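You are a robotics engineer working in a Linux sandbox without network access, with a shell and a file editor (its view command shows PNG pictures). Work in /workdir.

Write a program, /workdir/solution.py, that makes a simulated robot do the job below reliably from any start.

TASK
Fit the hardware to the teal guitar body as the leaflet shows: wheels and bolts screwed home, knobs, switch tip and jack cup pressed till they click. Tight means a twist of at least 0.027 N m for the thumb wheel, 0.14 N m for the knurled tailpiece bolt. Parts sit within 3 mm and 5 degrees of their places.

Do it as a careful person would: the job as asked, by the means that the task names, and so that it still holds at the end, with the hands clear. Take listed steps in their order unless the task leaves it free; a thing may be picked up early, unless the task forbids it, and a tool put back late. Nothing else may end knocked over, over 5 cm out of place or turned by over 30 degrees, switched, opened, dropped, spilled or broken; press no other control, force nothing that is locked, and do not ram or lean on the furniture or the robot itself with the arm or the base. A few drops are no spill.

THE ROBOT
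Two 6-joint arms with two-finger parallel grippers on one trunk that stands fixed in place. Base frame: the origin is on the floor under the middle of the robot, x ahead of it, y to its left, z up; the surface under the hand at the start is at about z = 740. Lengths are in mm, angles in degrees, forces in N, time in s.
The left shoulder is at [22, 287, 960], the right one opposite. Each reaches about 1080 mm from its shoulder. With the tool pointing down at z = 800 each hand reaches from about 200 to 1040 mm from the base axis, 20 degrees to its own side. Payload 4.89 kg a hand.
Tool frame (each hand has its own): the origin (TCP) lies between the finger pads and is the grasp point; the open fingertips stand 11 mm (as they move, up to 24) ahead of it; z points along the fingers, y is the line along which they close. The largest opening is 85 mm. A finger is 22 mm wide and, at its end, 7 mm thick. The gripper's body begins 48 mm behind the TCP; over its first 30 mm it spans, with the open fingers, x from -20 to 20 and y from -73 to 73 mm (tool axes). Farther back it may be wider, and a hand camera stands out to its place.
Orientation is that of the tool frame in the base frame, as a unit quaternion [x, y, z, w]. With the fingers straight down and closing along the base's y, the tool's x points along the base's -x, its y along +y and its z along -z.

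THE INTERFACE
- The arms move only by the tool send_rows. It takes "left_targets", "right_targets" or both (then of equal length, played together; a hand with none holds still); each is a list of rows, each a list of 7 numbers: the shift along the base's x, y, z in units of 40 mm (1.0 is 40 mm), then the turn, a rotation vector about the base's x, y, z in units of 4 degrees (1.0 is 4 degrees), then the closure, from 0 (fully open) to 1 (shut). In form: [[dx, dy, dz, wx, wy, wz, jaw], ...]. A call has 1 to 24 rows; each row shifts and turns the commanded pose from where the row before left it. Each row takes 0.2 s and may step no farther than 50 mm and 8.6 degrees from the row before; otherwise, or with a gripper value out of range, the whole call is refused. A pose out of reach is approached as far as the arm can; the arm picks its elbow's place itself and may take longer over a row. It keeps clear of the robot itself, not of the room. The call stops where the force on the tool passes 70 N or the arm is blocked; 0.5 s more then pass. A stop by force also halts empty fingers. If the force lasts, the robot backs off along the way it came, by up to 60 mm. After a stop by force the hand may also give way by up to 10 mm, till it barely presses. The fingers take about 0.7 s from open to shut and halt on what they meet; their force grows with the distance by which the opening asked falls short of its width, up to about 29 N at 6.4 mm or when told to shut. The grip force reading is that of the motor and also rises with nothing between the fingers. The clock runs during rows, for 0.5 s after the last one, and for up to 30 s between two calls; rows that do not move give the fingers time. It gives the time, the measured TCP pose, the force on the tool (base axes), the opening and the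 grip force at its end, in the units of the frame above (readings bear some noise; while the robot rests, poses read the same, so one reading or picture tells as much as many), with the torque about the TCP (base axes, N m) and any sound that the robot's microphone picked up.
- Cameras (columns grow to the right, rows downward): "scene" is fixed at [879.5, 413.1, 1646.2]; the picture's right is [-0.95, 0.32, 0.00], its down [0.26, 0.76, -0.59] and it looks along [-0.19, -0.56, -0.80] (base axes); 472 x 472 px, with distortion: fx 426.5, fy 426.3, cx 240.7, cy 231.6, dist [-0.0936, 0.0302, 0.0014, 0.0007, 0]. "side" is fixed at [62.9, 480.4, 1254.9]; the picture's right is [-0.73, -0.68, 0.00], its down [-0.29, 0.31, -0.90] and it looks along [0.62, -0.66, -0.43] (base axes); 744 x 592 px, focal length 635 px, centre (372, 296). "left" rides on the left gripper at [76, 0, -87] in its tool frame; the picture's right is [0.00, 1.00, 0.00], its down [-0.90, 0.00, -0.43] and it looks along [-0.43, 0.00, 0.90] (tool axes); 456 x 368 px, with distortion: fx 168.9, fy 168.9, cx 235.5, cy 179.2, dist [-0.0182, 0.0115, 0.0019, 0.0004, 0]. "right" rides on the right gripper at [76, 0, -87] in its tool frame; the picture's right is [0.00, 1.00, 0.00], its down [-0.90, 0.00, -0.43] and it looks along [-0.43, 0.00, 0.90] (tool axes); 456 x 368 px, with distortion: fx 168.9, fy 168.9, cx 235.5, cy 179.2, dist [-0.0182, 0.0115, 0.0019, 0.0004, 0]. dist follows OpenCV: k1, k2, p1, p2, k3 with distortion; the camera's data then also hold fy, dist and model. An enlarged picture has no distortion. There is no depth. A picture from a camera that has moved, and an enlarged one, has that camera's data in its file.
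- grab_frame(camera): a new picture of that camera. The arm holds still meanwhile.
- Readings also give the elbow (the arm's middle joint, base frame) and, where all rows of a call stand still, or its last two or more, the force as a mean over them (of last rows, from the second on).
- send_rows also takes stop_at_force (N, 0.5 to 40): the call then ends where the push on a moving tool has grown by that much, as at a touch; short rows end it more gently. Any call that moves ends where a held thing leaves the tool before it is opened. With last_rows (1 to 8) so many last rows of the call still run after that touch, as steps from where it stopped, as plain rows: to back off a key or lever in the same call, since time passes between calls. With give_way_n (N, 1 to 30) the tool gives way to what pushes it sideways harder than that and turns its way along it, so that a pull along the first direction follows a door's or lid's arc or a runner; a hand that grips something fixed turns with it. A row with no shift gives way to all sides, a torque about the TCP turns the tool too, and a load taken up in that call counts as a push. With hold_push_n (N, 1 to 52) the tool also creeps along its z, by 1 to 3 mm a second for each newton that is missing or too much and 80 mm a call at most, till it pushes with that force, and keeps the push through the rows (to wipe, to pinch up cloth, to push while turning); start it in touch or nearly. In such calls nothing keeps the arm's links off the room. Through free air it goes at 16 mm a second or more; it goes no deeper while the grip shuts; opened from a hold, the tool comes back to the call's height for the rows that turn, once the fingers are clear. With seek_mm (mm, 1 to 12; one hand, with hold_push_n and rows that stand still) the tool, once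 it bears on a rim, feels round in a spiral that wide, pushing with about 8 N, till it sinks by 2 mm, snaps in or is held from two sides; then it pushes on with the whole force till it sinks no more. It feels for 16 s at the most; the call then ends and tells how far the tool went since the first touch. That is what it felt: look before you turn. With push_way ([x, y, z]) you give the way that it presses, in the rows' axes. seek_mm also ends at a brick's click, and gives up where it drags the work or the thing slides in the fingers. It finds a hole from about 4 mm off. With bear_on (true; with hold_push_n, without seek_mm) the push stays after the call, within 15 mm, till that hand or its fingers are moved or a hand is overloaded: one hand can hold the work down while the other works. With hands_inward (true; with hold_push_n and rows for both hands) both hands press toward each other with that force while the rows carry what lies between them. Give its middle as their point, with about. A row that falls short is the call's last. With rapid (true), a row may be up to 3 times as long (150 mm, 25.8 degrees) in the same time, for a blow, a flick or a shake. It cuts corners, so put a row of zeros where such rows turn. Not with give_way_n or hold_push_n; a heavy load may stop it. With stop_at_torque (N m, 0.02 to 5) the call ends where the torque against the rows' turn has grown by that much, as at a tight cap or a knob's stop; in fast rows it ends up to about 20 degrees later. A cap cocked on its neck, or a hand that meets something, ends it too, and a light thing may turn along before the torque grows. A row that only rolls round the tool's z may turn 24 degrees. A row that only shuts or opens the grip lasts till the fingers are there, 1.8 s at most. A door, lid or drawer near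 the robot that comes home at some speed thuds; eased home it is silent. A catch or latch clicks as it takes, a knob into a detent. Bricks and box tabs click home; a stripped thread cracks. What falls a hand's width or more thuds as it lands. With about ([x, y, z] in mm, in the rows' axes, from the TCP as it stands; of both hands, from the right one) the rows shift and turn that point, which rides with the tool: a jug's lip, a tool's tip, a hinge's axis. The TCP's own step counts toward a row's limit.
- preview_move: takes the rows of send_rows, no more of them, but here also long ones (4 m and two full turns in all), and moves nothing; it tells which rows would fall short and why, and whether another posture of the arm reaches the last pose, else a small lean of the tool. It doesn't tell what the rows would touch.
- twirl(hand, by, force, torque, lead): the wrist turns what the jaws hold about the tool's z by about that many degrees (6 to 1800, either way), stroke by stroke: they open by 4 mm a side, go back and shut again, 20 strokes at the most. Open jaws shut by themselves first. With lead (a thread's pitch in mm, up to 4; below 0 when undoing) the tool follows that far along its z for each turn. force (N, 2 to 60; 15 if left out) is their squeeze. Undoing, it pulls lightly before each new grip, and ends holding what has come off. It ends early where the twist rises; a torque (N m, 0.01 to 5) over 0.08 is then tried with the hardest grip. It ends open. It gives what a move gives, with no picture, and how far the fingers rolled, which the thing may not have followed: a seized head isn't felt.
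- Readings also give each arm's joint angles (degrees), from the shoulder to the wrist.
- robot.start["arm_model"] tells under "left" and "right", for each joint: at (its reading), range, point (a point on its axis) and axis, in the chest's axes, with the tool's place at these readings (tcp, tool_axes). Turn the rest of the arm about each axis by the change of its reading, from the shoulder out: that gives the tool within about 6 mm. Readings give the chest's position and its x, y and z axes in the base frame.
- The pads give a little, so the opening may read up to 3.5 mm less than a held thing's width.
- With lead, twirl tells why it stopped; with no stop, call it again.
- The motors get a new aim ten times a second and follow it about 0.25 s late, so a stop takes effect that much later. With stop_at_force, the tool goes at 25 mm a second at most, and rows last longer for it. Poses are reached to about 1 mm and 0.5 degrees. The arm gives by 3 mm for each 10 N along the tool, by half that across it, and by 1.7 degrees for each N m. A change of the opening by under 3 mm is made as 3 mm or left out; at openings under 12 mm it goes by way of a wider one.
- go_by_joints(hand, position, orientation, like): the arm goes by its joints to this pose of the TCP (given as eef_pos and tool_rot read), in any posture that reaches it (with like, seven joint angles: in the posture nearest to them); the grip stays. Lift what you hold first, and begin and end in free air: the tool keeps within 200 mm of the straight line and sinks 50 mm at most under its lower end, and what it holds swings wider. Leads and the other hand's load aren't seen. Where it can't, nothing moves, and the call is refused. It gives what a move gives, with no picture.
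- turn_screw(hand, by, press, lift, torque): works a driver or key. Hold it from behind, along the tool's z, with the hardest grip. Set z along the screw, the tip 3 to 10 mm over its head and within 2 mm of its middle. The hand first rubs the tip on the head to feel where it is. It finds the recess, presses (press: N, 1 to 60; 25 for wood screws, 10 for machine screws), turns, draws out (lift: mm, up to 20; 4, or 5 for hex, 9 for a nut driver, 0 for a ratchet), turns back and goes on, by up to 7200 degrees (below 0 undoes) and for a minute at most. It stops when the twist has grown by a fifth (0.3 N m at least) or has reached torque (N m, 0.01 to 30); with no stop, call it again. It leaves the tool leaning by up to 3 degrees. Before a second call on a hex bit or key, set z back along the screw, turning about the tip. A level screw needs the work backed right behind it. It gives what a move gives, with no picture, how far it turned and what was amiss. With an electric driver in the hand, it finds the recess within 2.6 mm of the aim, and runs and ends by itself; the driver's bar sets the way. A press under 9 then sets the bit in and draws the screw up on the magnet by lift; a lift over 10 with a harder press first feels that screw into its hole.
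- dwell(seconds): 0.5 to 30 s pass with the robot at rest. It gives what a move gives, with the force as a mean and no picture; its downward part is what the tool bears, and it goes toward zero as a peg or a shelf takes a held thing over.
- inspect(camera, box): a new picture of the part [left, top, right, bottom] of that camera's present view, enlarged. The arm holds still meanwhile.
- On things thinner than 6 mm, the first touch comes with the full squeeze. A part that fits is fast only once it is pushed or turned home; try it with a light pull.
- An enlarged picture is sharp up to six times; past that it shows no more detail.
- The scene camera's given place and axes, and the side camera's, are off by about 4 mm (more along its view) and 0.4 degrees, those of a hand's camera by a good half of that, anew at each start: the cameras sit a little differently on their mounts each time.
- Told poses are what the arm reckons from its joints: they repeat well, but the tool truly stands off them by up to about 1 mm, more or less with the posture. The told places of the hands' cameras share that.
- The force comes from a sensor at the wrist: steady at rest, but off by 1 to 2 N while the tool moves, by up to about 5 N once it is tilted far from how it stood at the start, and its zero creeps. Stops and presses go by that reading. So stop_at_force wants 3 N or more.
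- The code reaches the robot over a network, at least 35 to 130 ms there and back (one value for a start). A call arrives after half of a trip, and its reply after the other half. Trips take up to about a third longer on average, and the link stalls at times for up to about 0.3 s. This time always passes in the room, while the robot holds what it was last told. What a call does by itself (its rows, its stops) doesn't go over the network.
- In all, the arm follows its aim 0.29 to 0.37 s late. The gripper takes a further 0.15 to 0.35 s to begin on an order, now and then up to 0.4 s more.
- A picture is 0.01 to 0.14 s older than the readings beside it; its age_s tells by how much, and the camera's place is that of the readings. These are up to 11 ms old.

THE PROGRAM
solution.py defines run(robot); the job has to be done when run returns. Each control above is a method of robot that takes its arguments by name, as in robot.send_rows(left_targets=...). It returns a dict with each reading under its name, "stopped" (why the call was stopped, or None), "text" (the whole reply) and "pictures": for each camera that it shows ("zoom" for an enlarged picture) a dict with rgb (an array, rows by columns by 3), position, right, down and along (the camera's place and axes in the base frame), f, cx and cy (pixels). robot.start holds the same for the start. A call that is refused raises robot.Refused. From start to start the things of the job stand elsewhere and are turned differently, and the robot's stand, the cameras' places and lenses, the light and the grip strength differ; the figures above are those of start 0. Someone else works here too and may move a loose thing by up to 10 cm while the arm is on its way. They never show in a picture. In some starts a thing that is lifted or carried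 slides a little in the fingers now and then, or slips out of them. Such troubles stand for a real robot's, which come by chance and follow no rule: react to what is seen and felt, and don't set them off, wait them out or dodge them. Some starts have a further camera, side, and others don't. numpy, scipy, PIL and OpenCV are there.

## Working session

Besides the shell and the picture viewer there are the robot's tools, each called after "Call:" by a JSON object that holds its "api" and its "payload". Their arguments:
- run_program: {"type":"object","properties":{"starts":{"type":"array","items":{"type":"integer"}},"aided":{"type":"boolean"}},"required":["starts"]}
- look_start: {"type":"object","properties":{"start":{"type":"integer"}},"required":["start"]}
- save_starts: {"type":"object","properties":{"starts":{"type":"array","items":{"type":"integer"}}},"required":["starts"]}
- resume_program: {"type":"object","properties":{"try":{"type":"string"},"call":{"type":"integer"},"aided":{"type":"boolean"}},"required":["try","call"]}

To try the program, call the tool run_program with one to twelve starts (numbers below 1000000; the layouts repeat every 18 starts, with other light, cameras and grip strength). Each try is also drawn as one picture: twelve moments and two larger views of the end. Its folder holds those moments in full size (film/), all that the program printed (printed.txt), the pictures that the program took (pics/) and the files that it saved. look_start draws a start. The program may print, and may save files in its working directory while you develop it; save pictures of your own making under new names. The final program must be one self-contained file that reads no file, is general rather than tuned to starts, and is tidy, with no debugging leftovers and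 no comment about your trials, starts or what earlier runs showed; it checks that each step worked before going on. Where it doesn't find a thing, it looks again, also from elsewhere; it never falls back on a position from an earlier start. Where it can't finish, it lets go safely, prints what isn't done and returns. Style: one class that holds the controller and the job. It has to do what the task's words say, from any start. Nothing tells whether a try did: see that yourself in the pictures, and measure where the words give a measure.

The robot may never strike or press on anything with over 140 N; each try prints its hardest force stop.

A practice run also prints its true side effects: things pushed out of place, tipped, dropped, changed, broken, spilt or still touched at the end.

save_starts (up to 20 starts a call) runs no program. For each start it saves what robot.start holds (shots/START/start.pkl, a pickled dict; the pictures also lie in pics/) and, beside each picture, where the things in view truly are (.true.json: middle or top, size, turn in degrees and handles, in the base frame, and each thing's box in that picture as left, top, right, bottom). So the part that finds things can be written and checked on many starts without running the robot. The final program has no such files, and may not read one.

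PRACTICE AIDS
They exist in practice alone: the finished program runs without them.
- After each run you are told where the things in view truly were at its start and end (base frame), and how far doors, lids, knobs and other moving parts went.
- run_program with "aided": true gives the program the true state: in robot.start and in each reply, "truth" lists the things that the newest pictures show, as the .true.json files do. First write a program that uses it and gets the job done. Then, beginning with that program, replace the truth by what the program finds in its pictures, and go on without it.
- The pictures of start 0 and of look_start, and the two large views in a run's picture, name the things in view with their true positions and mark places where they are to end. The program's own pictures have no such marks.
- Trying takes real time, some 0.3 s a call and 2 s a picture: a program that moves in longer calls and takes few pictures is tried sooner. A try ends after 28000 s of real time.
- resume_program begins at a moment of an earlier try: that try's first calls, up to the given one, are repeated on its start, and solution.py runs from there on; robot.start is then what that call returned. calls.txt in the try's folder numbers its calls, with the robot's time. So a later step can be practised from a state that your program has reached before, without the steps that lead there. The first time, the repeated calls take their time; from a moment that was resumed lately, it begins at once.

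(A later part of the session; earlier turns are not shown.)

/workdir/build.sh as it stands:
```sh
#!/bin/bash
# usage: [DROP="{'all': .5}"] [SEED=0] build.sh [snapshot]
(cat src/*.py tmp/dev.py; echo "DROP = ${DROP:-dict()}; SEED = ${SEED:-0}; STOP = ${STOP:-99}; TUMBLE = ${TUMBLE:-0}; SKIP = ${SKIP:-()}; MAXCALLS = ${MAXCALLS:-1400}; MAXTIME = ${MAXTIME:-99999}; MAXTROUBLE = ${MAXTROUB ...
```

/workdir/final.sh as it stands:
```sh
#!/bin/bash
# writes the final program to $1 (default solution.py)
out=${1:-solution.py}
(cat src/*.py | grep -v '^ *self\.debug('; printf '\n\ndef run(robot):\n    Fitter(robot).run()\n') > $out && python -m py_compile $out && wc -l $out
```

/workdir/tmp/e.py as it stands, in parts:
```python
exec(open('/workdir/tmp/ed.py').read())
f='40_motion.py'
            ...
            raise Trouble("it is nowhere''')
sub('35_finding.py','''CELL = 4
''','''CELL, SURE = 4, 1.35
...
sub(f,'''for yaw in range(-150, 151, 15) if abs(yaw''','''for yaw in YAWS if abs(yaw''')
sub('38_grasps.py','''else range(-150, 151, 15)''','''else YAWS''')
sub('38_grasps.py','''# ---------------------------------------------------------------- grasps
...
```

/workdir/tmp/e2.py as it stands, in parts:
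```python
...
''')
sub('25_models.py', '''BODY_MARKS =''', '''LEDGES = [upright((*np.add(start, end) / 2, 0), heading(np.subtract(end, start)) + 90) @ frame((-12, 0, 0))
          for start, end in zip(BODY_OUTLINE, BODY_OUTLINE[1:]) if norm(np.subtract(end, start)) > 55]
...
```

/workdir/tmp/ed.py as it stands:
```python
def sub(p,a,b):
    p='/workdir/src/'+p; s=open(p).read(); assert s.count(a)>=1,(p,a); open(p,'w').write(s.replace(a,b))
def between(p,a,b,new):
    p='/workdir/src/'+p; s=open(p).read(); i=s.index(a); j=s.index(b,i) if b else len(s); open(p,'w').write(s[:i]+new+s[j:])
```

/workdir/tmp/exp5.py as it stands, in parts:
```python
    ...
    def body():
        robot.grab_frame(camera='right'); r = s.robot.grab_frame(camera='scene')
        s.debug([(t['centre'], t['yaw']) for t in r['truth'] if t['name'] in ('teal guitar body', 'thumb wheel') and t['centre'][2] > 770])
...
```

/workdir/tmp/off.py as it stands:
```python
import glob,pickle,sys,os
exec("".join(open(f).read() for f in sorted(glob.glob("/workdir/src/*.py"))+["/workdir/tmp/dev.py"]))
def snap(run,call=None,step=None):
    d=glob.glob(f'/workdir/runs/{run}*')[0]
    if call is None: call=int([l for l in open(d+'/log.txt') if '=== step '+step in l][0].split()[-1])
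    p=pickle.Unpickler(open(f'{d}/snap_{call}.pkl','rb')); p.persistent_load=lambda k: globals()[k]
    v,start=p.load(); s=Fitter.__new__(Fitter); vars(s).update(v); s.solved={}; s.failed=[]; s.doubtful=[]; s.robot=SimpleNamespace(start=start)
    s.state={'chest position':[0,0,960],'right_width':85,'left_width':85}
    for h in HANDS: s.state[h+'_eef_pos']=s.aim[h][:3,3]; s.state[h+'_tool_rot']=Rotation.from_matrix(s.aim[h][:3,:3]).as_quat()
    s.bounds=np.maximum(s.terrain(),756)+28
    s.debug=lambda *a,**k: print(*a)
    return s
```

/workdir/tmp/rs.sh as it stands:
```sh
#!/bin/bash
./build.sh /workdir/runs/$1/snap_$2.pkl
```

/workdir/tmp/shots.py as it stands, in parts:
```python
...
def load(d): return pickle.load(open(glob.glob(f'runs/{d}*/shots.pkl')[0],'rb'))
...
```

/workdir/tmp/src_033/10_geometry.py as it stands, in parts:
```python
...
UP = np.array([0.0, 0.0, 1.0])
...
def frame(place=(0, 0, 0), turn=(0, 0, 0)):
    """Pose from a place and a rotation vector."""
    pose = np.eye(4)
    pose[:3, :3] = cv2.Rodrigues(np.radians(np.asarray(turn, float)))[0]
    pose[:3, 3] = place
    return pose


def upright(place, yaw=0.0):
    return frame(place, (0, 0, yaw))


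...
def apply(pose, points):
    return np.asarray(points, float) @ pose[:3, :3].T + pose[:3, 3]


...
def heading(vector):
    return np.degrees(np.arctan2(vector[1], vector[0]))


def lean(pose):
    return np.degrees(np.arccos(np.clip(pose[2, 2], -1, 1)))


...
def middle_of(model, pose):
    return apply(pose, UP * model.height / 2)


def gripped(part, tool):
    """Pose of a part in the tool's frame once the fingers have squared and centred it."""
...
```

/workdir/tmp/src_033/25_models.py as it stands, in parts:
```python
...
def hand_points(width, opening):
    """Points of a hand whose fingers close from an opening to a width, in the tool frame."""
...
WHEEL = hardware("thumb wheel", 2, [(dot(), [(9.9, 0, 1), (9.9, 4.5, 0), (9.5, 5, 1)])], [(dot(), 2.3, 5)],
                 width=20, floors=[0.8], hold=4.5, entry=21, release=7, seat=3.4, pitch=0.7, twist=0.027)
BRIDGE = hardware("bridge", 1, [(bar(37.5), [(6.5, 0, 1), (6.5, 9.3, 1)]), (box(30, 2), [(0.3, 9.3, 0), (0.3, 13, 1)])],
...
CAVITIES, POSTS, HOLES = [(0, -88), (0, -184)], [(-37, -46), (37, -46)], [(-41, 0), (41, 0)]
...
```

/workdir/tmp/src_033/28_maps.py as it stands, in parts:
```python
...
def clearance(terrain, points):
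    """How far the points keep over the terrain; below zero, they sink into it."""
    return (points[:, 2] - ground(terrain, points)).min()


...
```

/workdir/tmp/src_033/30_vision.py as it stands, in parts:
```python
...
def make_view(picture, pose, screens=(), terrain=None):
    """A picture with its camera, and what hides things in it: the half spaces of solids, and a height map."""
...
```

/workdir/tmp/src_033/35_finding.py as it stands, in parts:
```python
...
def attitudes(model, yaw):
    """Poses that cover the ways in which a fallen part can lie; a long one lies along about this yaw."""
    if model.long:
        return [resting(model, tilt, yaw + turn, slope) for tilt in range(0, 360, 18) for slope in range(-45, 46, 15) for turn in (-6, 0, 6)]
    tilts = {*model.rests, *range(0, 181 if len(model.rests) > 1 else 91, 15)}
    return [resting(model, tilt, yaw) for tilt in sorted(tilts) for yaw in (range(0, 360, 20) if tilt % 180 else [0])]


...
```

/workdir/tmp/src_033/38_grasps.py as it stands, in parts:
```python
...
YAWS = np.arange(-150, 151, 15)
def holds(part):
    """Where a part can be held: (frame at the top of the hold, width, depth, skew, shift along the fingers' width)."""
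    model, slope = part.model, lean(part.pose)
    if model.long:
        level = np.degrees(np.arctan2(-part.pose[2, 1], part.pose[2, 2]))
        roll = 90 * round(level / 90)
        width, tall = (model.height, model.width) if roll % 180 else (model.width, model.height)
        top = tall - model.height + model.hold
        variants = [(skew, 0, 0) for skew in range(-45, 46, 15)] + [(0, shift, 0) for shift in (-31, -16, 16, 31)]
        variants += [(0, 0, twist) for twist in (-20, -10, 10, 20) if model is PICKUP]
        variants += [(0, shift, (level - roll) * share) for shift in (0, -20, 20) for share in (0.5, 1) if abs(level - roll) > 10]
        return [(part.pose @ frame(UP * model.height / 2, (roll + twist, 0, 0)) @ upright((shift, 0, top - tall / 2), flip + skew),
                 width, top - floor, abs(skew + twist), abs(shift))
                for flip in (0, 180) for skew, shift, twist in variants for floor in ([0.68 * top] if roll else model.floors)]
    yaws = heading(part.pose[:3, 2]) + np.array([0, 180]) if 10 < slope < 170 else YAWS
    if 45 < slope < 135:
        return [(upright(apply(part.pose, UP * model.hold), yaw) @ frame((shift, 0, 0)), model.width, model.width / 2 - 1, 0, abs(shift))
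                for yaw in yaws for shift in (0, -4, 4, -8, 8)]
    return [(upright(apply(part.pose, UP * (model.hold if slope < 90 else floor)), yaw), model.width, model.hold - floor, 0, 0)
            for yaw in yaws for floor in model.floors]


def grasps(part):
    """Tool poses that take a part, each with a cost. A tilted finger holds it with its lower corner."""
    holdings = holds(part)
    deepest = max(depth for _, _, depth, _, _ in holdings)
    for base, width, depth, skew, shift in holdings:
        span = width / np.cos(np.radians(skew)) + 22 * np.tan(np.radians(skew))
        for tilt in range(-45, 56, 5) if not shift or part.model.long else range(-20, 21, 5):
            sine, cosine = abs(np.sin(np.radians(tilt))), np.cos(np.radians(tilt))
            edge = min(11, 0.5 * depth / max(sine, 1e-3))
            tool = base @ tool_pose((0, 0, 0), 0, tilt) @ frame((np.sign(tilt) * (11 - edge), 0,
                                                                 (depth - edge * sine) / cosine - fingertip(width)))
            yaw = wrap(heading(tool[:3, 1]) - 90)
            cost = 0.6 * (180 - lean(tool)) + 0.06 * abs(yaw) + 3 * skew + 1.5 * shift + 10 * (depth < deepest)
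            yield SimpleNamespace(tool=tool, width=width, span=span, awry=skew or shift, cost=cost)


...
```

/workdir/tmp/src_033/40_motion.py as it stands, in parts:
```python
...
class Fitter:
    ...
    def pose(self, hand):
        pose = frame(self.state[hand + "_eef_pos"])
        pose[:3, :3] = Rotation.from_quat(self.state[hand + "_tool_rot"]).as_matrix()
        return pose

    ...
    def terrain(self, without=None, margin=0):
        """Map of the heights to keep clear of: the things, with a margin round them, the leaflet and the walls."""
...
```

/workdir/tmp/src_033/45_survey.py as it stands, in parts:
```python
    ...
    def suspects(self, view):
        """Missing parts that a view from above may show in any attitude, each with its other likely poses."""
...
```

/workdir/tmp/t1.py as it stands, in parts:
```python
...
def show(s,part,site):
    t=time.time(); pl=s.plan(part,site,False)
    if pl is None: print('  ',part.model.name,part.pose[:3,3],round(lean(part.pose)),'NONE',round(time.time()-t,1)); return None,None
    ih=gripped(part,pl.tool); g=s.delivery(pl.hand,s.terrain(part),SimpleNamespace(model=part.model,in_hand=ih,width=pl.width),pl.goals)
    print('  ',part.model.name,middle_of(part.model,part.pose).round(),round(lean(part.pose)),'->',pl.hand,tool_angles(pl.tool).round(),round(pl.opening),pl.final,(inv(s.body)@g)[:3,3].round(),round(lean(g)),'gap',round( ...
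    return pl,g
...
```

```bash
cd /workdir && python - <<'E'
exec(open('tmp/ed.py').read())
between('38_grasps.py','    yaws = heading(part.pose[:3, 2]) + np.array','\n\ndef grasps','''    top, downhill = apply(part.pose, UP * model.hold), heading(part.pose[:3, 2])
    if 10 < slope <= 45:
        uphill = upright(top, downhill) @ frame(turn=(0, slope, 0)) @ frame((-3, 0, 0))
        return [(uphill @ upright((0, 0, 0), flip), model.width, model.hold - floor, 0, 0) for flip in (0, 180) for floor in model.floors]
    yaws = (downhill, downhill + 180) if 10 < slope < 170 else YAWS
    if 45 < slope < 135:
        return [(upright(top, yaw) @ frame((shift, 0, 0)), model.width, model.width / 2 - 1, 0, abs(shift))
                for yaw in yaws for shift in (0, -4, 4, -8, 8)]
    return [(upright(top if slope < 90 else apply(part.pose, UP * floor), yaw), model.width, model.hold - floor, 0, 0)
            for yaw in yaws for floor in model.floors]
''')
sub('25_models.py','width=20, floors=[0.8]','rests=(0, 90), width=20, floors=[0.8]')
sub('35_finding.py','range(0, 181 if len(model.rests) > 1 else 91, 15)','range(0, 91 if model.height < 6 else 181, 15)')
E
cat tmp/t12.py; cat tmp/t1.py | head -40; ls tmp/*.py
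```

```text
exec(open('/workdir/tmp/off.py').read())
def view_of(e): return make_view(dict(rgb=e['rgb'],f=e['focal'],cx=e['centre'][0],cy=e['centre'][1]),e['pose'],e['screens'])
S=pickle.load(open('runs/032_start233/shots.pkl','rb'))
ims=[]
for idx in (12,13,14):
    s=snap('032_start233',52); v=view_of(S[idx]); s.loose=[p for p in s.loose if p.model is not TIP]
    for model,like in s.likenesses(v):
        if model is TIP:
            for poses,radius,h in s.trials(v,like,model):
                pose,score=locate([v],model,poses,radius,play(model,poses[0]),2); print(idx,middle_of(model,pose),lean(pose),score,(stencil(silhouette(v,model,pose))*like).sum())
            ims.append(np.hstack([v.rgb[...,::-1],np.repeat((like*255).astype(np.uint8)[...,None],3,2)]))
cv2.imwrite('tmp/a.png',cv2.resize(np.vstack(ims[:2]),None,fx=.8,fy=.8))
exec(open('/workdir/tmp/off.py').read())
import time
def show(s,part,site):
    t=time.time(); pl=s.plan(part,site,False)
    if pl is None: print('  ',part.model.name,part.pose[:3,3],round(lean(part.pose)),'NONE',round(time.time()-t,1)); return None,None
    ih=gripped(part,pl.tool); g=s.delivery(pl.hand,s.terrain(part),SimpleNamespace(model=part.model,in_hand=ih,width=pl.width),pl.goals)
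    print('  ',part.model.name,middle_of(part.model,part.pose).round(),round(lean(part.pose)),'->',pl.hand,tool_angles(pl.tool).round(),round(pl.opening),pl.final,(inv(s.body)@g)[:3,3].round(),round(lean(g)),'gap',round(apply(g,part.model.points)[:,2].min()-785,1),tool_angles(g@inv(ih)).round(),round(time.time()-t,1),'s')
    return pl,g
def chain(s,part,site):
    for k in range(4):
        pl,g=show(s,part,site)
        if pl is None or pl.final: break
        part.pose=g
        if play(part.model,g)==FREE_PLAY:
            part.pose=shifted(resting(part.model,0 if lean(g)<60 else 90,heading(g[:3,0])),(*middle_of(part.model,g)[:2],785))
if __name__=='__main__':
  for r in ():
    s=snap(f'019_start{r}',step='switch tip'); print(r)
    chain(s,[p for p in s.loose if p.model is TIP][0],s.body@frame((*SWITCH,0)))
  for r in ('022_start87','022_start86'):
    for name,m in (('pickup',PICKUP),('bridge',BRIDGE),('tailpiece',TAILPIECE)):
      for tilt in m.rests[1:]:
        s=snap(r,step=name); part=[p for p in s.loose if p.model is m][0]; print(r,tilt)
        part.pose=shifted(resting(m,tilt,heading(part.pose[:3,0])),part.pose[:3,3])
        chain(s,part,s.body@frame((*[at for mm,at,_ in STEPS if mm is m][0],0)))
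tmp/base.py
tmp/cal0.py
tmp/cal1.py
tmp/cal2.py
tmp/cal3.py
tmp/cal4.py
tmp/collect.py
tmp/dev.py
tmp/e.py
tmp/e1.py
tmp/e2.py
tmp/e3.py
tmp/e4.py
tmp/e5.py
tmp/e6.py
tmp/e7.py
tmp/ed.py
tmp/err.py
tmp/exp1.py
tmp/exp2.py
tmp/exp3.py
tmp/exp4.py
tmp/exp5.py
tmp/f1.py
tmp/f10.py
tmp/f2.py
tmp/f3.py
tmp/f4.py
tmp/f5.py
tmp/f6.py
tmp/f7.py
tmp/f8.py
tmp/f9.py
tmp/final.py
tmp/g1.py
tmp/g2.py
tmp/g3.py
tmp/lib.py
tmp/main_dev.py
tmp/mont.py
tmp/off.py
tmp/s1.py
tmp/s2.py
tmp/s3.py
tmp/s4.py
tmp/s5.py
tmp/s6.py
tmp/s7.py
tmp/sheet.py
tmp/shots.py
tmp/stats.py
tmp/t1.py
tmp/t10.py
tmp/t11.py
tmp/t12.py
tmp/t13.py
tmp/t14.py
tmp/t15.py
tmp/t2.py
tmp/t3.py
tmp/t4.py
tmp/t5.py
tmp/t6.py
tmp/t7.py
tmp/t8.py
tmp/t9.py
tmp/v1.py
tmp/v2.py
tmp/vis0.py
tmp/wall.py
```

```bash
cd /workdir && cat > tmp/t16.py <<'E'
exec(open('/workdir/tmp/t1.py').read().split("if __name__")[0])
def view_of(e): return make_view(dict(rgb=e['rgb'],f=e['focal'],cx=e['centre'][0],cy=e['centre'][1]),e['pose'],e['screens'])
for r in ('032_start229','033_start240','033_start245','033_start247'):
    s=snap(r,step='thumb wheel'); print(r)
    for p in s.loose:
        if p.model is WHEEL and lean(p.pose)>10:
            pl,g=show(s,p,s.body@frame((*POSTS[0],0))); print('   in hand',gripped(p,pl.tool)[:3,3],clearance(s.terrain(p),apply(pl.tool,hand_points(20,34))))
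S=pickle.load(open('runs/033_start245/shots.pkl','rb'))
s=snap('033_start245',120)
for idx in (30,31):
    t=time.time()
    for p in s.suspects(view_of(S[idx])): print(idx,p.model.name,middle_of(p.model,p.pose),lean(p.pose),p.score)
    print(time.time()-t)
E
python tmp/t16.py
```

```text
032_start229
   thumb wheel [685. 132. 762.] 27 -> left [62. 27.  0.] 34 False [10. 72.  0.] 0 gap 0.0 [-0. -0.  0.] 0.2 s
   in hand [-3.    0.   24.39] 1.179213883855823
033_start240
   thumb wheel [727.  33. 762.] 25 -> right [-74. -20.   0.] 34 False [10. 72.  0.] 0 gap 0.0 [ 0.  5. -0.] 0.2 s
   in hand [ 2.6  -0.   25.58] 3.1275303441797178
033_start245
   thumb wheel [792. 125. 762.] 25 -> left [19. 25.  0.] 34 False [10. 72.  0.] 0 gap 0.0 [0. 0. 0.] 0.2 s
   in hand [-3.   -0.   24.39] 1.5037964525768075
033_start247
   thumb wheel [685. 131. 762.] 27 -> left [62. 27.  0.] 34 False [10. 72.  0.] 0 gap 0.0 [0. 0. 0.] 0.2 s
   in hand [-3.   -0.   24.39] 1.2891565570654393
30 thumb wheel [803.91 128.38 765.81] 93.2945642743799 1.2898425591059748
30 thumb wheel [781.36 171.28 761.56] 13.168898179633743 0.4431766920254372
30 thumb wheel [779.93 169.83 775.11] 11.786274772032726 0.505046959488092
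2.564744472503662
31 thumb wheel [804.22 128.66 765.88] 94.22801114096299 1.2675094922168384
1.035318374633789
```

```bash
cd /workdir && STOP=3 MAXCALLS=200 MAXTROUBLE=2 tmp/rs.sh 033_start245 109; grep "step thumb" runs/032_start229/log.txt runs/033_start240/log.txt; tail -3 solution.py
```

```text
runs/032_start229/log.txt: === step thumb wheel 0 call 94
runs/032_start229/log.txt: === step thumb wheel 0 call 197
runs/033_start240/log.txt: === step thumb wheel 0 call 97
runs/033_start240/log.txt: === step thumb wheel 0 call 213
        import traceback
        print('CRASH', repr(e)[:100]); traceback.print_exc(file=s.robot.f)
    s.robot.f.flush(); s.dump()
```

Call:
{"api": "resume_program", "payload": {"try": "033_start245", "call": 109}}

```text
start 245: the program ran to its end; ended at 386 s after 102 calls; force stops 0; side effects: none; picture: runs/034_start245/film.png
truly, at the start (base frame, mm): cream pickup middle [1018.0, -387.0, 754.0], turned 54.0 degrees; cream pickup middle [857.0, -501.0, 754.0], turned -61.0 degrees; six-saddle bridge middle [641.0, -476.0, 746.0], turned -122.0 degrees; tailpiece middle [768.0, -498.0, 746.0], turned -174.0 degrees; cream switch ring middle [732.0, 145.0, 765.0], turned -90.0 degrees; thumb wheel middle [780.0, 170.0, 766.0], turned -90.0 degrees; knurled tailpiece bolt middle [895.0, 170.0, 758.0], turned -90.0 degrees; orange ribbed knob middle [622.0, 266.0, 748.0], turned 154.0 degrees; black ribbed knob middle [564.0, -35.0, 748.0], turned -144.0 degrees; thumb wheel middle [792.0, 126.0, 763.0], turned -85.0 degrees; knurled tailpiece bolt middle [895.0, 120.0, 758.0], turned -90.0 degrees; orange ribbed knob middle [756.0, 83.0, 748.0], turned 162.0 degrees; black ribbed knob middle [634.0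, 174.0, 748.0], turned -53.0 degrees; cream switch tip middle [853.0, 169.0, 761.0], turned -62.0 degrees; jack cup middle [835.0, 120.0, 759.0], turned -90.0 degrees; black lead middle [669.0, 316.0, 743.0]
truly, at the end (base frame, mm): cream pickup middle [760.0, -162.0, 783.0], turned 90.0 degrees; cream pickup middle [760.0, -258.0, 783.0], turned -90.0 degrees; six-saddle bridge middle [641.0, -476.0, 746.0], turned -122.0 degrees; tailpiece middle [768.0, -498.0, 746.0], turned -174.0 degrees; cream switch ring middle [732.0, 145.0, 765.0], turned -90.0 degrees; thumb wheel middle [780.0, 170.0, 766.0], turned -90.0 degrees; knurled tailpiece bolt middle [895.0, 170.0, 758.0], turned -90.0 degrees; orange ribbed knob middle [622.0, 266.0, 748.0], turned 154.0 degrees; black ribbed knob middle [564.0, -35.0, 748.0], turned -144.0 degrees; thumb wheel middle [723.0, -120.0, 790.0], turned -105.0 degrees; knurled tailpiece bolt middle [895.0, 120.0, 758.0], turned -90.0 degrees; orange ribbed knob middle [756.0, 83.0, 748.0], turned 162.0 degrees; black ribbed knob middle [634.0, 174.0, 748.0], turned -53.0 degrees; cream switch tip middle [853.0, 169.0, 761.0], turned -62.0 degrees; jack cup middle [835.0, 120.0, 759.0], turned -90.0 degrees; teal guitar body middle [760.0, -172.0, 775.0], turned -90.0 degrees
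stop after 3
```

```bash
cd /workdir; ls runs | tail -3; sed -n 1,22p runs/034_start245/log.txt | cut -c1-190; grep -c TROUBLE runs/034_start245/log.txt; diff -r src tmp/src_033
```

```text
033_start247
033_start251
034_start245
 === step thumb wheel 0 call 109
 plan left [18.81 25.42  0.  ] [797.86 127.3  783.53] 34.0 False 0.0
  #1 t209/3 r 12  [400.3, -358.2, 999.2] [-0.0, -0.1, 0.3] F[-0.4, 0.4, -0.5] Tz0.0 w41.0 g0.1 
  #2 t212/3 l 15  [797.2, 127.9, 828.0] [19.0, 25.6, 0.1] F[0.8, 0.2, 0.7] Tz-0.01 w33.8 g0.0 
    off [-0.66  0.6  -0.53] [-0.    0.23  0.18]
[0] sight thumb wheel [0.4  0.79 0.16] 26.89 0.73
  #4 t214/1 l 2  [799.0, 127.9, 796.9] [19.0, 27.1, 0.9] F[0.8, 0.0, 1.3] Tz-0.01 w33.8 g0.1 
  #5 t216/2 l 5 {'stop_at_force': 5} [798.9, 127.7, 783.0] [19.0, 27.1, 0.9] F[0.7, 0.1, 1.2] Tz0.01 w33.8 g0.1 
  #6 t217/2 l 1  [798.9, 127.8, 782.9] [19.0, 27.1, 0.9] F[0.7, -0.1, 1.2] Tz0.0 w19.1 g37.0 
  #7 t219/6 l 4  [799.1, 127.6, 808.1] [19.0, 26.9, 0.9] F[0.5, 0.3, 0.0] Tz-0.02 w19.1 g36.5 
  #8 t221/5 l 8  [767.4, -2.4, 849.2] [0.1, -0.0, 0.2] F[0.1, 0.6, 0.0] Tz-0.03 w19.1 g36.5 
    off [ 0.06 -0.09  0.37] [ 0.23 -0.18 -0.06]
    slid [ 1.4  -0.23 -1.72] [-2.63 -1.38 -0.06] 0.91 0.86
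[1] hold thumb wheel [ 0.07 -0.23 -0.05] [-2.19 -0.05  0.01] 0.86
  #10 t223/3 l 3  [767.1, -3.0, 818.2] [0.2, 0.3, 1.9] F[0.2, 0.1, 0.2] Tz0.01 w19.1 g36.6 
  #11 t226/3 l 10 {'stop_at_force': 3} [767.2, -3.1, 809.2] [0.2, 0.3, 1.9] F[0.0, -0.1, 1.4] Tz0.01 w19.1 g37.0 stopped in row 10 (leftF's lin
  #12 t227/2 l 1  [767.2, -3.1, 809.2] [0.2, 0.3, 1.9] F[0.1, -0.3, 0.3] Tz0.01 w26.3 g0.1 
  #13 t229/1 l 4  [767.3, -3.9, 834.0] [0.2, 0.3, 1.9] F[-0.3, -0.2, -0.4] Tz-0.03 w26.3 g0.1 
 plan left [0. 0. 0.] [770.14  -2.3  809.39] 34.0 True 0.0
  #14 t230/1 l 2  [769.9, -2.1, 854.1] [0.2, -0.1, -0.1] F[-0.3, 0.0, -0.2] Tz-0.02 w34.6 g0.0 
    off [-0.24  0.2  -0.29] [-0.11 -0.11  0.23]
[2] sight thumb wheel [-0.43 -0.02  0.25] 0.0 0.72
0
diff -r src/25_models.py tmp/src_033/25_models.py
68c68
<                  rests=(0, 90), width=20, floors=[0.8], hold=4.5, entry=21, release=7, seat=3.4, pitch=0.7, twist=0.027)
---
>                  width=20, floors=[0.8], hold=4.5, entry=21, release=7, seat=3.4, pitch=0.7, twist=0.027)
diff -r src/35_finding.py tmp/src_033/35_finding.py
116c116
<     tilts = {*model.rests, *range(0, 91 if model.height < 6 else 181, 15)}
---
>     tilts = {*model.rests, *range(0, 181 if len(model.rests) > 1 else 91, 15)}
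diff -r src/38_grasps.py tmp/src_033/38_grasps.py
22,26c22
<     top, downhill = apply(part.pose, UP * model.hold), heading(part.pose[:3, 2])
<     if 10 < slope <= 45:
<         uphill = upright(top, downhill) @ frame(turn=(0, slope, 0)) @ frame((-3, 0, 0))
<         return [(uphill @ upright((0, 0, 0), flip), model.width, model.hold - floor, 0, 0) for flip in (0, 180) for floor in model.floors]
<     yaws = (downhill, downhill + 180) if 10 < slope < 170 else YAWS
---
>     yaws = heading(part.pose[:3, 2]) + np.array([0, 180]) if 10 < slope < 170 else YAWS
28c24
<         return [(upright(top, yaw) @ frame((shift, 0, 0)), model.width, model.width / 2 - 1, 0, abs(shift))
---
>         return [(upright(apply(part.pose, UP * model.hold), yaw) @ frame((shift, 0, 0)), model.width, model.width / 2 - 1, 0, abs(shift))
30c26
<     return [(upright(top if slope < 90 else apply(part.pose, UP * floor), yaw), model.width, model.hold - floor, 0, 0)
---
>     return [(upright(apply(part.pose, UP * (model.hold if slope < 90 else floor)), yaw), model.width, model.hold - floor, 0, 0)
```

```bash
cd /workdir && ./final.sh tmp/final.py && cat > tmp/lint.py <<'E'
import ast,re,sys,builtins
src=open('/workdir/tmp/final.py').read(); tree=ast.parse(src)
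for n in ast.walk(tree):
    if isinstance(n,ast.FunctionDef):
        st={x.id for x in ast.walk(n) if isinstance(x,ast.Name) and isinstance(x.ctx,ast.Store)}|{a.arg for a in n.args.args}
        ld={x.id for x in ast.walk(n) if isinstance(x,ast.Name) and isinstance(x.ctx,ast.Load)}
        if st-ld-{'_','self'}: print('unused in',n.name,st-ld-{'_'})
        if len(re.findall(r'\b'+n.name+r'\b',src))<2: print('unused function',n.name)
for n in tree.body:
    if isinstance(n,(ast.Assign,ast.Import,ast.ImportFrom)):
        names=[x.id for t in n.targets for x in ast.walk(t) if isinstance(x,ast.Name)] if isinstance(n,ast.Assign) else [a.asname or a.name for a in n.names]
        for k in names:
            if len(re.findall(r'\b'+k+r'\b',src))<2: print('unused global',k)
at={x.attr for x in ast.walk(tree) if isinstance(x,ast.Attribute) and isinstance(x.ctx,ast.Store)}; al={x.attr for x in ast.walk(tree) if isinstance(x,ast.Attribute) and isinstance(x.ctx,ast.Load)}
print('attrs never read',at-al)
L=src.split('\n'); import collections
print(collections.Counter(min(len(l)//10*10,150) for l in L if len(l)>=110))
lim=int(sys.argv[1]) if sys.argv[1:] else 130
for i,l in enumerate(L):
    if len(l)>lim: print(i+1,len(l),l)
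E
python tmp/lint.py 125
```

```text
1816 tmp/final.py
unused function __init__
attrs never read set()
Counter({110: 68, 120: 55, 130: 25, 140: 5})
291 130 PICKUP = hardware("pickup", 2, [(box(38.5, 13.5), [(0.5, 0, 0), (3, 1, 0), (4, 3.5, 0), (4, 24.5, 0), (3, 27, 0), (0.5, 28, 0)])],
305 135     hardware(colour + " knob", 2, [(dot(), [(12.5, 0, 1), (12.5, 1.5, 0)]), (dot(), [(11.8, 1.5, 0), (11.4, 14.5, 0), (10.5, 16, 1)])],
306 130              [(dot(), 3.1, 0)], rests=(0, 94, 180), width=23.5, floors=[4], hold=14, entry=14, release=8.5, seat=3.5, clicks=True)
312 126 CUP = hardware("jack cup", 1, [(dot(), [(9.15, 0, 1), (9.15, 15, 0)]), (dot(), [(14, 15, 1), (14, 17.4, 0), (13.45, 18, 1)])],
313 133                [(dot(), 3.2, 22)], rests=(72, 180, 0), width=28, floors=[13], hold=17.5, entry=0, release=-10, seat=-15, clicks=True)
318 128 BODY_OUTLINE = [(116, -320), (99, -322), (54, -294), (29, -297), (29, -218), (-29, -218), (-29, -297), (-36, -297), (-50, -269),
319 132                 (-117, -267), (-131, -235), (-110, -129), (-121, -98), (-156, -39), (-165, 10), (-150, 68), (-103, 105), (-25, 126),
330 131 BODY_MARKS = [(box(38.65, 13.65, *at), 4.35, 0) for at in CAVITIES] + [(dot(*at), 4.3, 0) for at in HOLES] + [(dot(*JACK), 9.5, 0)]
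341 133 STUDS = [((*at, 0), model) for model, places in ((POST, POSTS), (POT, ORANGE_POTS + BLACK_POTS), (LEVER, [SWITCH])) for at in places]
357 130 LEANING_WHEELS = [[upright((-32.5, y, 0), yaw) @ frame((12, 0, 4.5), (0, 26, 0)) for yaw in range(0, 360, 20)] for y in (-25, 25)]
360 129 LEAFLET = shape([(box(100 - x / 2, 220, 92 + x / 2), [(0, 0, 1), (0, 1.73 * x + 25, 1)]) for x in range(0, 150, 10)], spacing=20)
380 128     return [np.maximum(points[ConvexHull(points[:, :2]).vertices], (-np.inf, -np.inf, points[:, 2].max())) for points in clouds]
384 128     """Heights in cells of 1 mm of level faces, of which the first lie uppermost, and of things, each given as (pose, model)."""
422 128         rgb = cv2.undistort(rgb, np.array([[focal, 0, centre[0]], [0, focal, centre[1]], [0, 0, 1]]), np.array(picture["dist"]))
621 133     pose, score = match_patches(plan, [((corners - middle) * 1.2, -1), (corners - middle, 1)], TABLE + BODY_HEIGHT, range(0, 360, 4))
696 141         return [resting(model, tilt, yaw + turn, slope) for tilt in range(0, 360, 18) for slope in range(-45, 46, 15) for turn in (-6, 0, 6)]
743 127     return in_sight(view, apply(pose, model.points)).all() and locate([view], model, [pose], 4, (3, 3, 1, 0, 0, 2), 2)[1] < 0.3
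781 126     free = [pose for pose in free if clearance(low, points := apply(pose, model.points)) > -4 and clearance(high, points) < 4]
804 130         variants += [(0, shift, (level - roll) * share) for shift in (0, -20, 20) for share in (0.5, 1) if abs(level - roll) > 10]
805 131         return [(part.pose @ frame(UP * model.height / 2, (roll + twist, 0, 0)) @ upright((shift, 0, top - tall / 2), flip + skew),
807 126                 for flip in (0, 180) for skew, shift, twist in variants for floor in ([0.68 * top] if roll else model.floors)]
811 138         return [(uphill @ upright((0, 0, 0), flip), model.width, model.hold - floor, 0, 0) for flip in (0, 180) for floor in model.floors]
848 135     return min(part.width + 6 + 2 * part.model.width * abs(np.sin(np.radians(lean(goal)))) * (play(part.model, goal) == FREE_PLAY), 85)
878 131     return [pose for start, end in zip(way, way[1:]) if not np.allclose(start, end, atol=0.01) for pose in leg(start, end, stride)]
1000 126                 and norm((np.vstack([links, flange, pose[:3, 3]]) - self.home(OTHER[hand])[:3, 3])[:, :2], axis=1).min() > 170
1055 126         low, high = ((local[:, :2] + side * margin) / local[:, 2:] * lens["f"] + (lens["cx"], lens["cy"]) for side in (-1, 1))
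1059 129         picture = self.robot.inspect(camera=hand, box=[*map(float, np.r_[middle - extent, middle + extent])])["pictures"]["zoom"]
1080 130                 found, score = locate([view], HOLE_PAIR, [raised(self.body, z) for z in range(-9, 10, 2)], 14, (5, 5, 6, 0, 0, 2))
1167 126             seated = [sum(locate([view], model, [end @ seat], 3, play(model, seat), 1)[1] > 0.6 for model, seat in TRAY_SEATS)
1172 126         return model.count - sum(part.model is model for part in self.loose) - sum(other is model for _, other in self.fitted)
1198 126                 odd = known * ~teal(view.lab) * (norm(view.lab - np.percentile(view.lab[known > 0], 60, axis=0), axis=2) > 16)
1207 145         found = [(self.rest_place(view, pixel, height), yaw, score) for pixel, yaw, score in blobs(view, likeness, model, tilt, model.count + 2)]
1225 126                 if score > 0.45 and in_sight(view, apply(pose, model.points)).mean() > 0.9 and colour_fits(view, model, mask):
1245 133         """Looks down on some places and enters the parts that show there. Where in doubt, a piece of a long part is no small one."""
1261 137             spots = sorted((spot for tilt in model.rests for spot in self.spots(view, likeness, model, tilt)), key=lambda spot: -spot[2])
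1270 139                         fits.append(SimpleNamespace(model=model, pose=pose, others=others, score=score + (stencil(mask) * likeness).sum()))
1342 134             if lean(tool) > 180 - part.model.steepest and self.works_at(hand, terrain, tool, part.width, release_opening(part, goal)):
1354 143                 options += [(cost + extra + (12 if near else 4) * (hand != self.hand), hand, grasp, in_hand, min(grasp.span + gap, 85), margin)
1358 145             if (self.works_at(hand, terrain, grasp.tool, grasp.width, opening + margin) and self.delivery(hand, terrain, held, goals) is not None
1360 128                 return SimpleNamespace(hand=hand, tool=grasp.tool, width=grasp.width, opening=opening, goals=goals, final=plain)
1366 137         return [pose for pose in poses if all(abs(ground(heights, apply(pose, points)) - self.body[2, 3]).max() < 1 for heights in maps)]
1370 129         places = sorted((self.body @ frame((*at, 0)) for at in SPARE_PLACES), key=lambda place: norm((place - part.pose)[:2, 3]))
1378 127         A long part that lies on its side is rolled most of the way up across the body's edge, where the lower finger has room.
1383 129             ledges = self.vacant(terrain, model, [self.body @ ledge for ledge in LEDGES], model.points[model.points[:, 0] < -15])
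1395 135         plans = itertools.chain([self.way_to(part, terrain, site_goals(part.model, site), True, near)] if lean(part.pose) < 10 else [],
1451 130         """Slides a part that can't be taken toward open ground. A push is surer than a drag by its top, which the mat resists."""
1458 134                 if ((press or self.room_for(with_part, tool, 0, 0)) and all(self.works_at(hand, terrain, pose, 0, 4) for pose in path)
1464 138                     self.follow(hand, leg(self.aim[hand], shifted(self.aim[hand], way[:3, 0] * distance), 6), stop_at_force=5 + 2 * press)
1562 134         self.travel(hand, next((pose for pose in (shifted(hover, aside), shifted(hover, -aside)) if self.reaches(hand, pose)), hover))
1579 128         """Leaves the held part in one of these poses on the body, to be taken anew. A long part left on its edge falls over."""
1601 142         self.set_down(next((goals for goals in self.stages(part, terrain) if self.delivery(self.hand, terrain, part, goals) is not None), []))
```

```bash
cd /workdir && rm -rf tmp/src_034 && cp -r src tmp/src_034 && for f in src/*.py; do awk -v f=$f 'length>120 && length<=125 && !/self\.debug\(/ {print f":"FNR": "$0}' $f; done; python - <<'E'
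import ast
t=ast.parse(open('/workdir/tmp/final.py').read())
print([n.name for n in ast.walk(t) if isinstance(n,ast.FunctionDef) and not ast.get_docstring(n)])
E
python -m black --version; python -m autopep8 --version; python --version
```

```text
src/25_models.py:11:     vars(model).update(name=name, count=count, long=False, rests=(0,), pitch=0, clicks=False, push=0, clear=0.45, slack=4,
src/25_models.py:76:                 rests=(75, 180), width=20, floors=[23.8], hold=30, entry=13, release=-1, seat=-9.7, pitch=1.25, twist=0.14)
src/25_models.py:83: TIP = hardware("switch tip", 1, [(dot(), [(4.85, 0, 1), (6, 10.5, 0), (6, 15.8, 1), (3.9, 18, 0)])], [(dot(), 1.9, 0)], 0.5,
src/25_models.py:93:                 (62, 121), (119, 97), (148, 69), (164, 15), (149, -54), (122, -103), (114, -140), (143, -239), (144, -267)]
src/25_models.py:107: POST_PAIR = assembly([((x, 0, z), model) for x in (-37, 37) for model, z in ((POST, 0), (WHEEL, WHEEL.seat))], spacing=0.6)
src/25_models.py:111: LEVER = shape([(dot(), [(6, 0, 1), (6, 6.15, 0), (5.15, 7, 1)]), (dot(), [(1.75, 7, 0), (1.75, 21.5, 0), (1.25, 22, 1)])],
src/25_models.py:129:               + [(model, frame((x, y, z))) for model, x, z in ((WHEEL, -32.5, 8), (BOLT, 82.5, -13)) for y in (-25, 25)])
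src/28_maps.py:9:     return np.clip(np.round(np.asarray(points)[..., :2] - MAP_CORNER), 0, np.subtract(MAP_SIZE[::-1], 1)).astype(np.int32)
src/30_vision.py:11:     pose[:3, :3] = Rotation.from_matrix(np.transpose([picture[axis] for axis in ("right", "down", "along")])).as_matrix()
src/35_finding.py:30:         _, score, _, at = cv2.minMaxLoc(cv2.filter2D(plan, -1, pattern / abs(pattern).sum(), borderType=cv2.BORDER_CONSTANT))
src/35_finding.py:126:     """Pixels and yaws at which a resting part's silhouette best covers the pixels that are like it, with their scores."""
src/35_finding.py:198:     rays = [(middle_of(model, pose) - top.pose[:3, 3]) / (middle_of(model, pose) - top.pose[:3, 3])[2] for pose in poses]
src/35_finding.py:201:     fits = [refine([top, *views], model, pose, FREE_PLAY) for view in views for pose in scan(view, model, free, 3, 6, 1)]
src/38_grasps.py:57:     return norm((one - other)[:3, 3]) < 10 and abs(np.diag(one[:3, :3].T @ other[:3, :3])).min() > np.cos(np.radians(turn))
src/40_motion.py:142:         """Whether the arm gets there, well inside its limits and with its links clear of the room and of the other hand."""
src/40_motion.py:228:             poses = [self.viewpoint(self.body[:3, 3], distance, yaw, tilt, 25) for tilt in (0, -15, -25) for yaw in yaws]
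src/45_survey.py:6:         hands = sorted(HANDS, key=lambda hand: abs(point[1] - (250 if hand == "left" else -350)) - 150 * (hand == self.hand))
src/45_survey.py:134:                     yield SimpleNamespace(model=model, pose=pose, score=score + (stencil(mask) * likeness).sum() - handicap)
src/45_survey.py:197:         """Finds from close by how a suspected part lies, and adds to its score; that falls to 0 if it is no such part."""
src/50_handling.py:46:                  if part is self.held or norm((place - part.pose)[:2, 3]) > 25 or abs(lean(stance) - lean(part.pose)) > 10]
src/50_handling.py:58:             yield [ledge @ resting(model, way * (side - 62), yaw) for ledge in ledges for way in (-1, 1) for yaw in (0, 180)]
src/50_handling.py:70:                                 (self.way_to(part, terrain, goals, False, near) for goals in self.stages(part, terrain)))
src/50_handling.py:246:         entry = raised(self.sight_site(site, feature) @ inv(site) @ goal @ inv(part.in_hand), model.entry - model.release)
src/60_job.py:52:         """Looks at a site from above, in doubt from a second side too; gives the pose of the part that is on it, or None."""
src/60_job.py:120:             if pose is None and self.fitted and self.fitted[-1][1] is TAILPIECE and self.on_site(TAILPIECE, (0, 0)) is None:
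['upright', 'shifted', 'raised', 'apply', 'heading', 'lean', 'wrap', 'unit', 'middle_of', 'dot', 'box', 'bar', 'hexagon', 'hardware', 'grid', 'cells', 'ground', 'camera_pose', 'project', 'sample', 'in_sight', 'support', 'teal', 'silhouette', 'legs', 'closure_for', 'run', 'evidence', '__init__', 'pose', 'note', 'rise', 'set_jaws', 'home', 'park', 'top_view', 'missing', 'is_new', 'enter', 'doubts', 'room_for', 'lose', 'still_held', 'let_go', 'recover', 'get_ready', 'run', 'high', 'over', 'misfit', 'merit']
Python 3.13.15
python3.13: No module named black
python3.13: No module named autopep8
```

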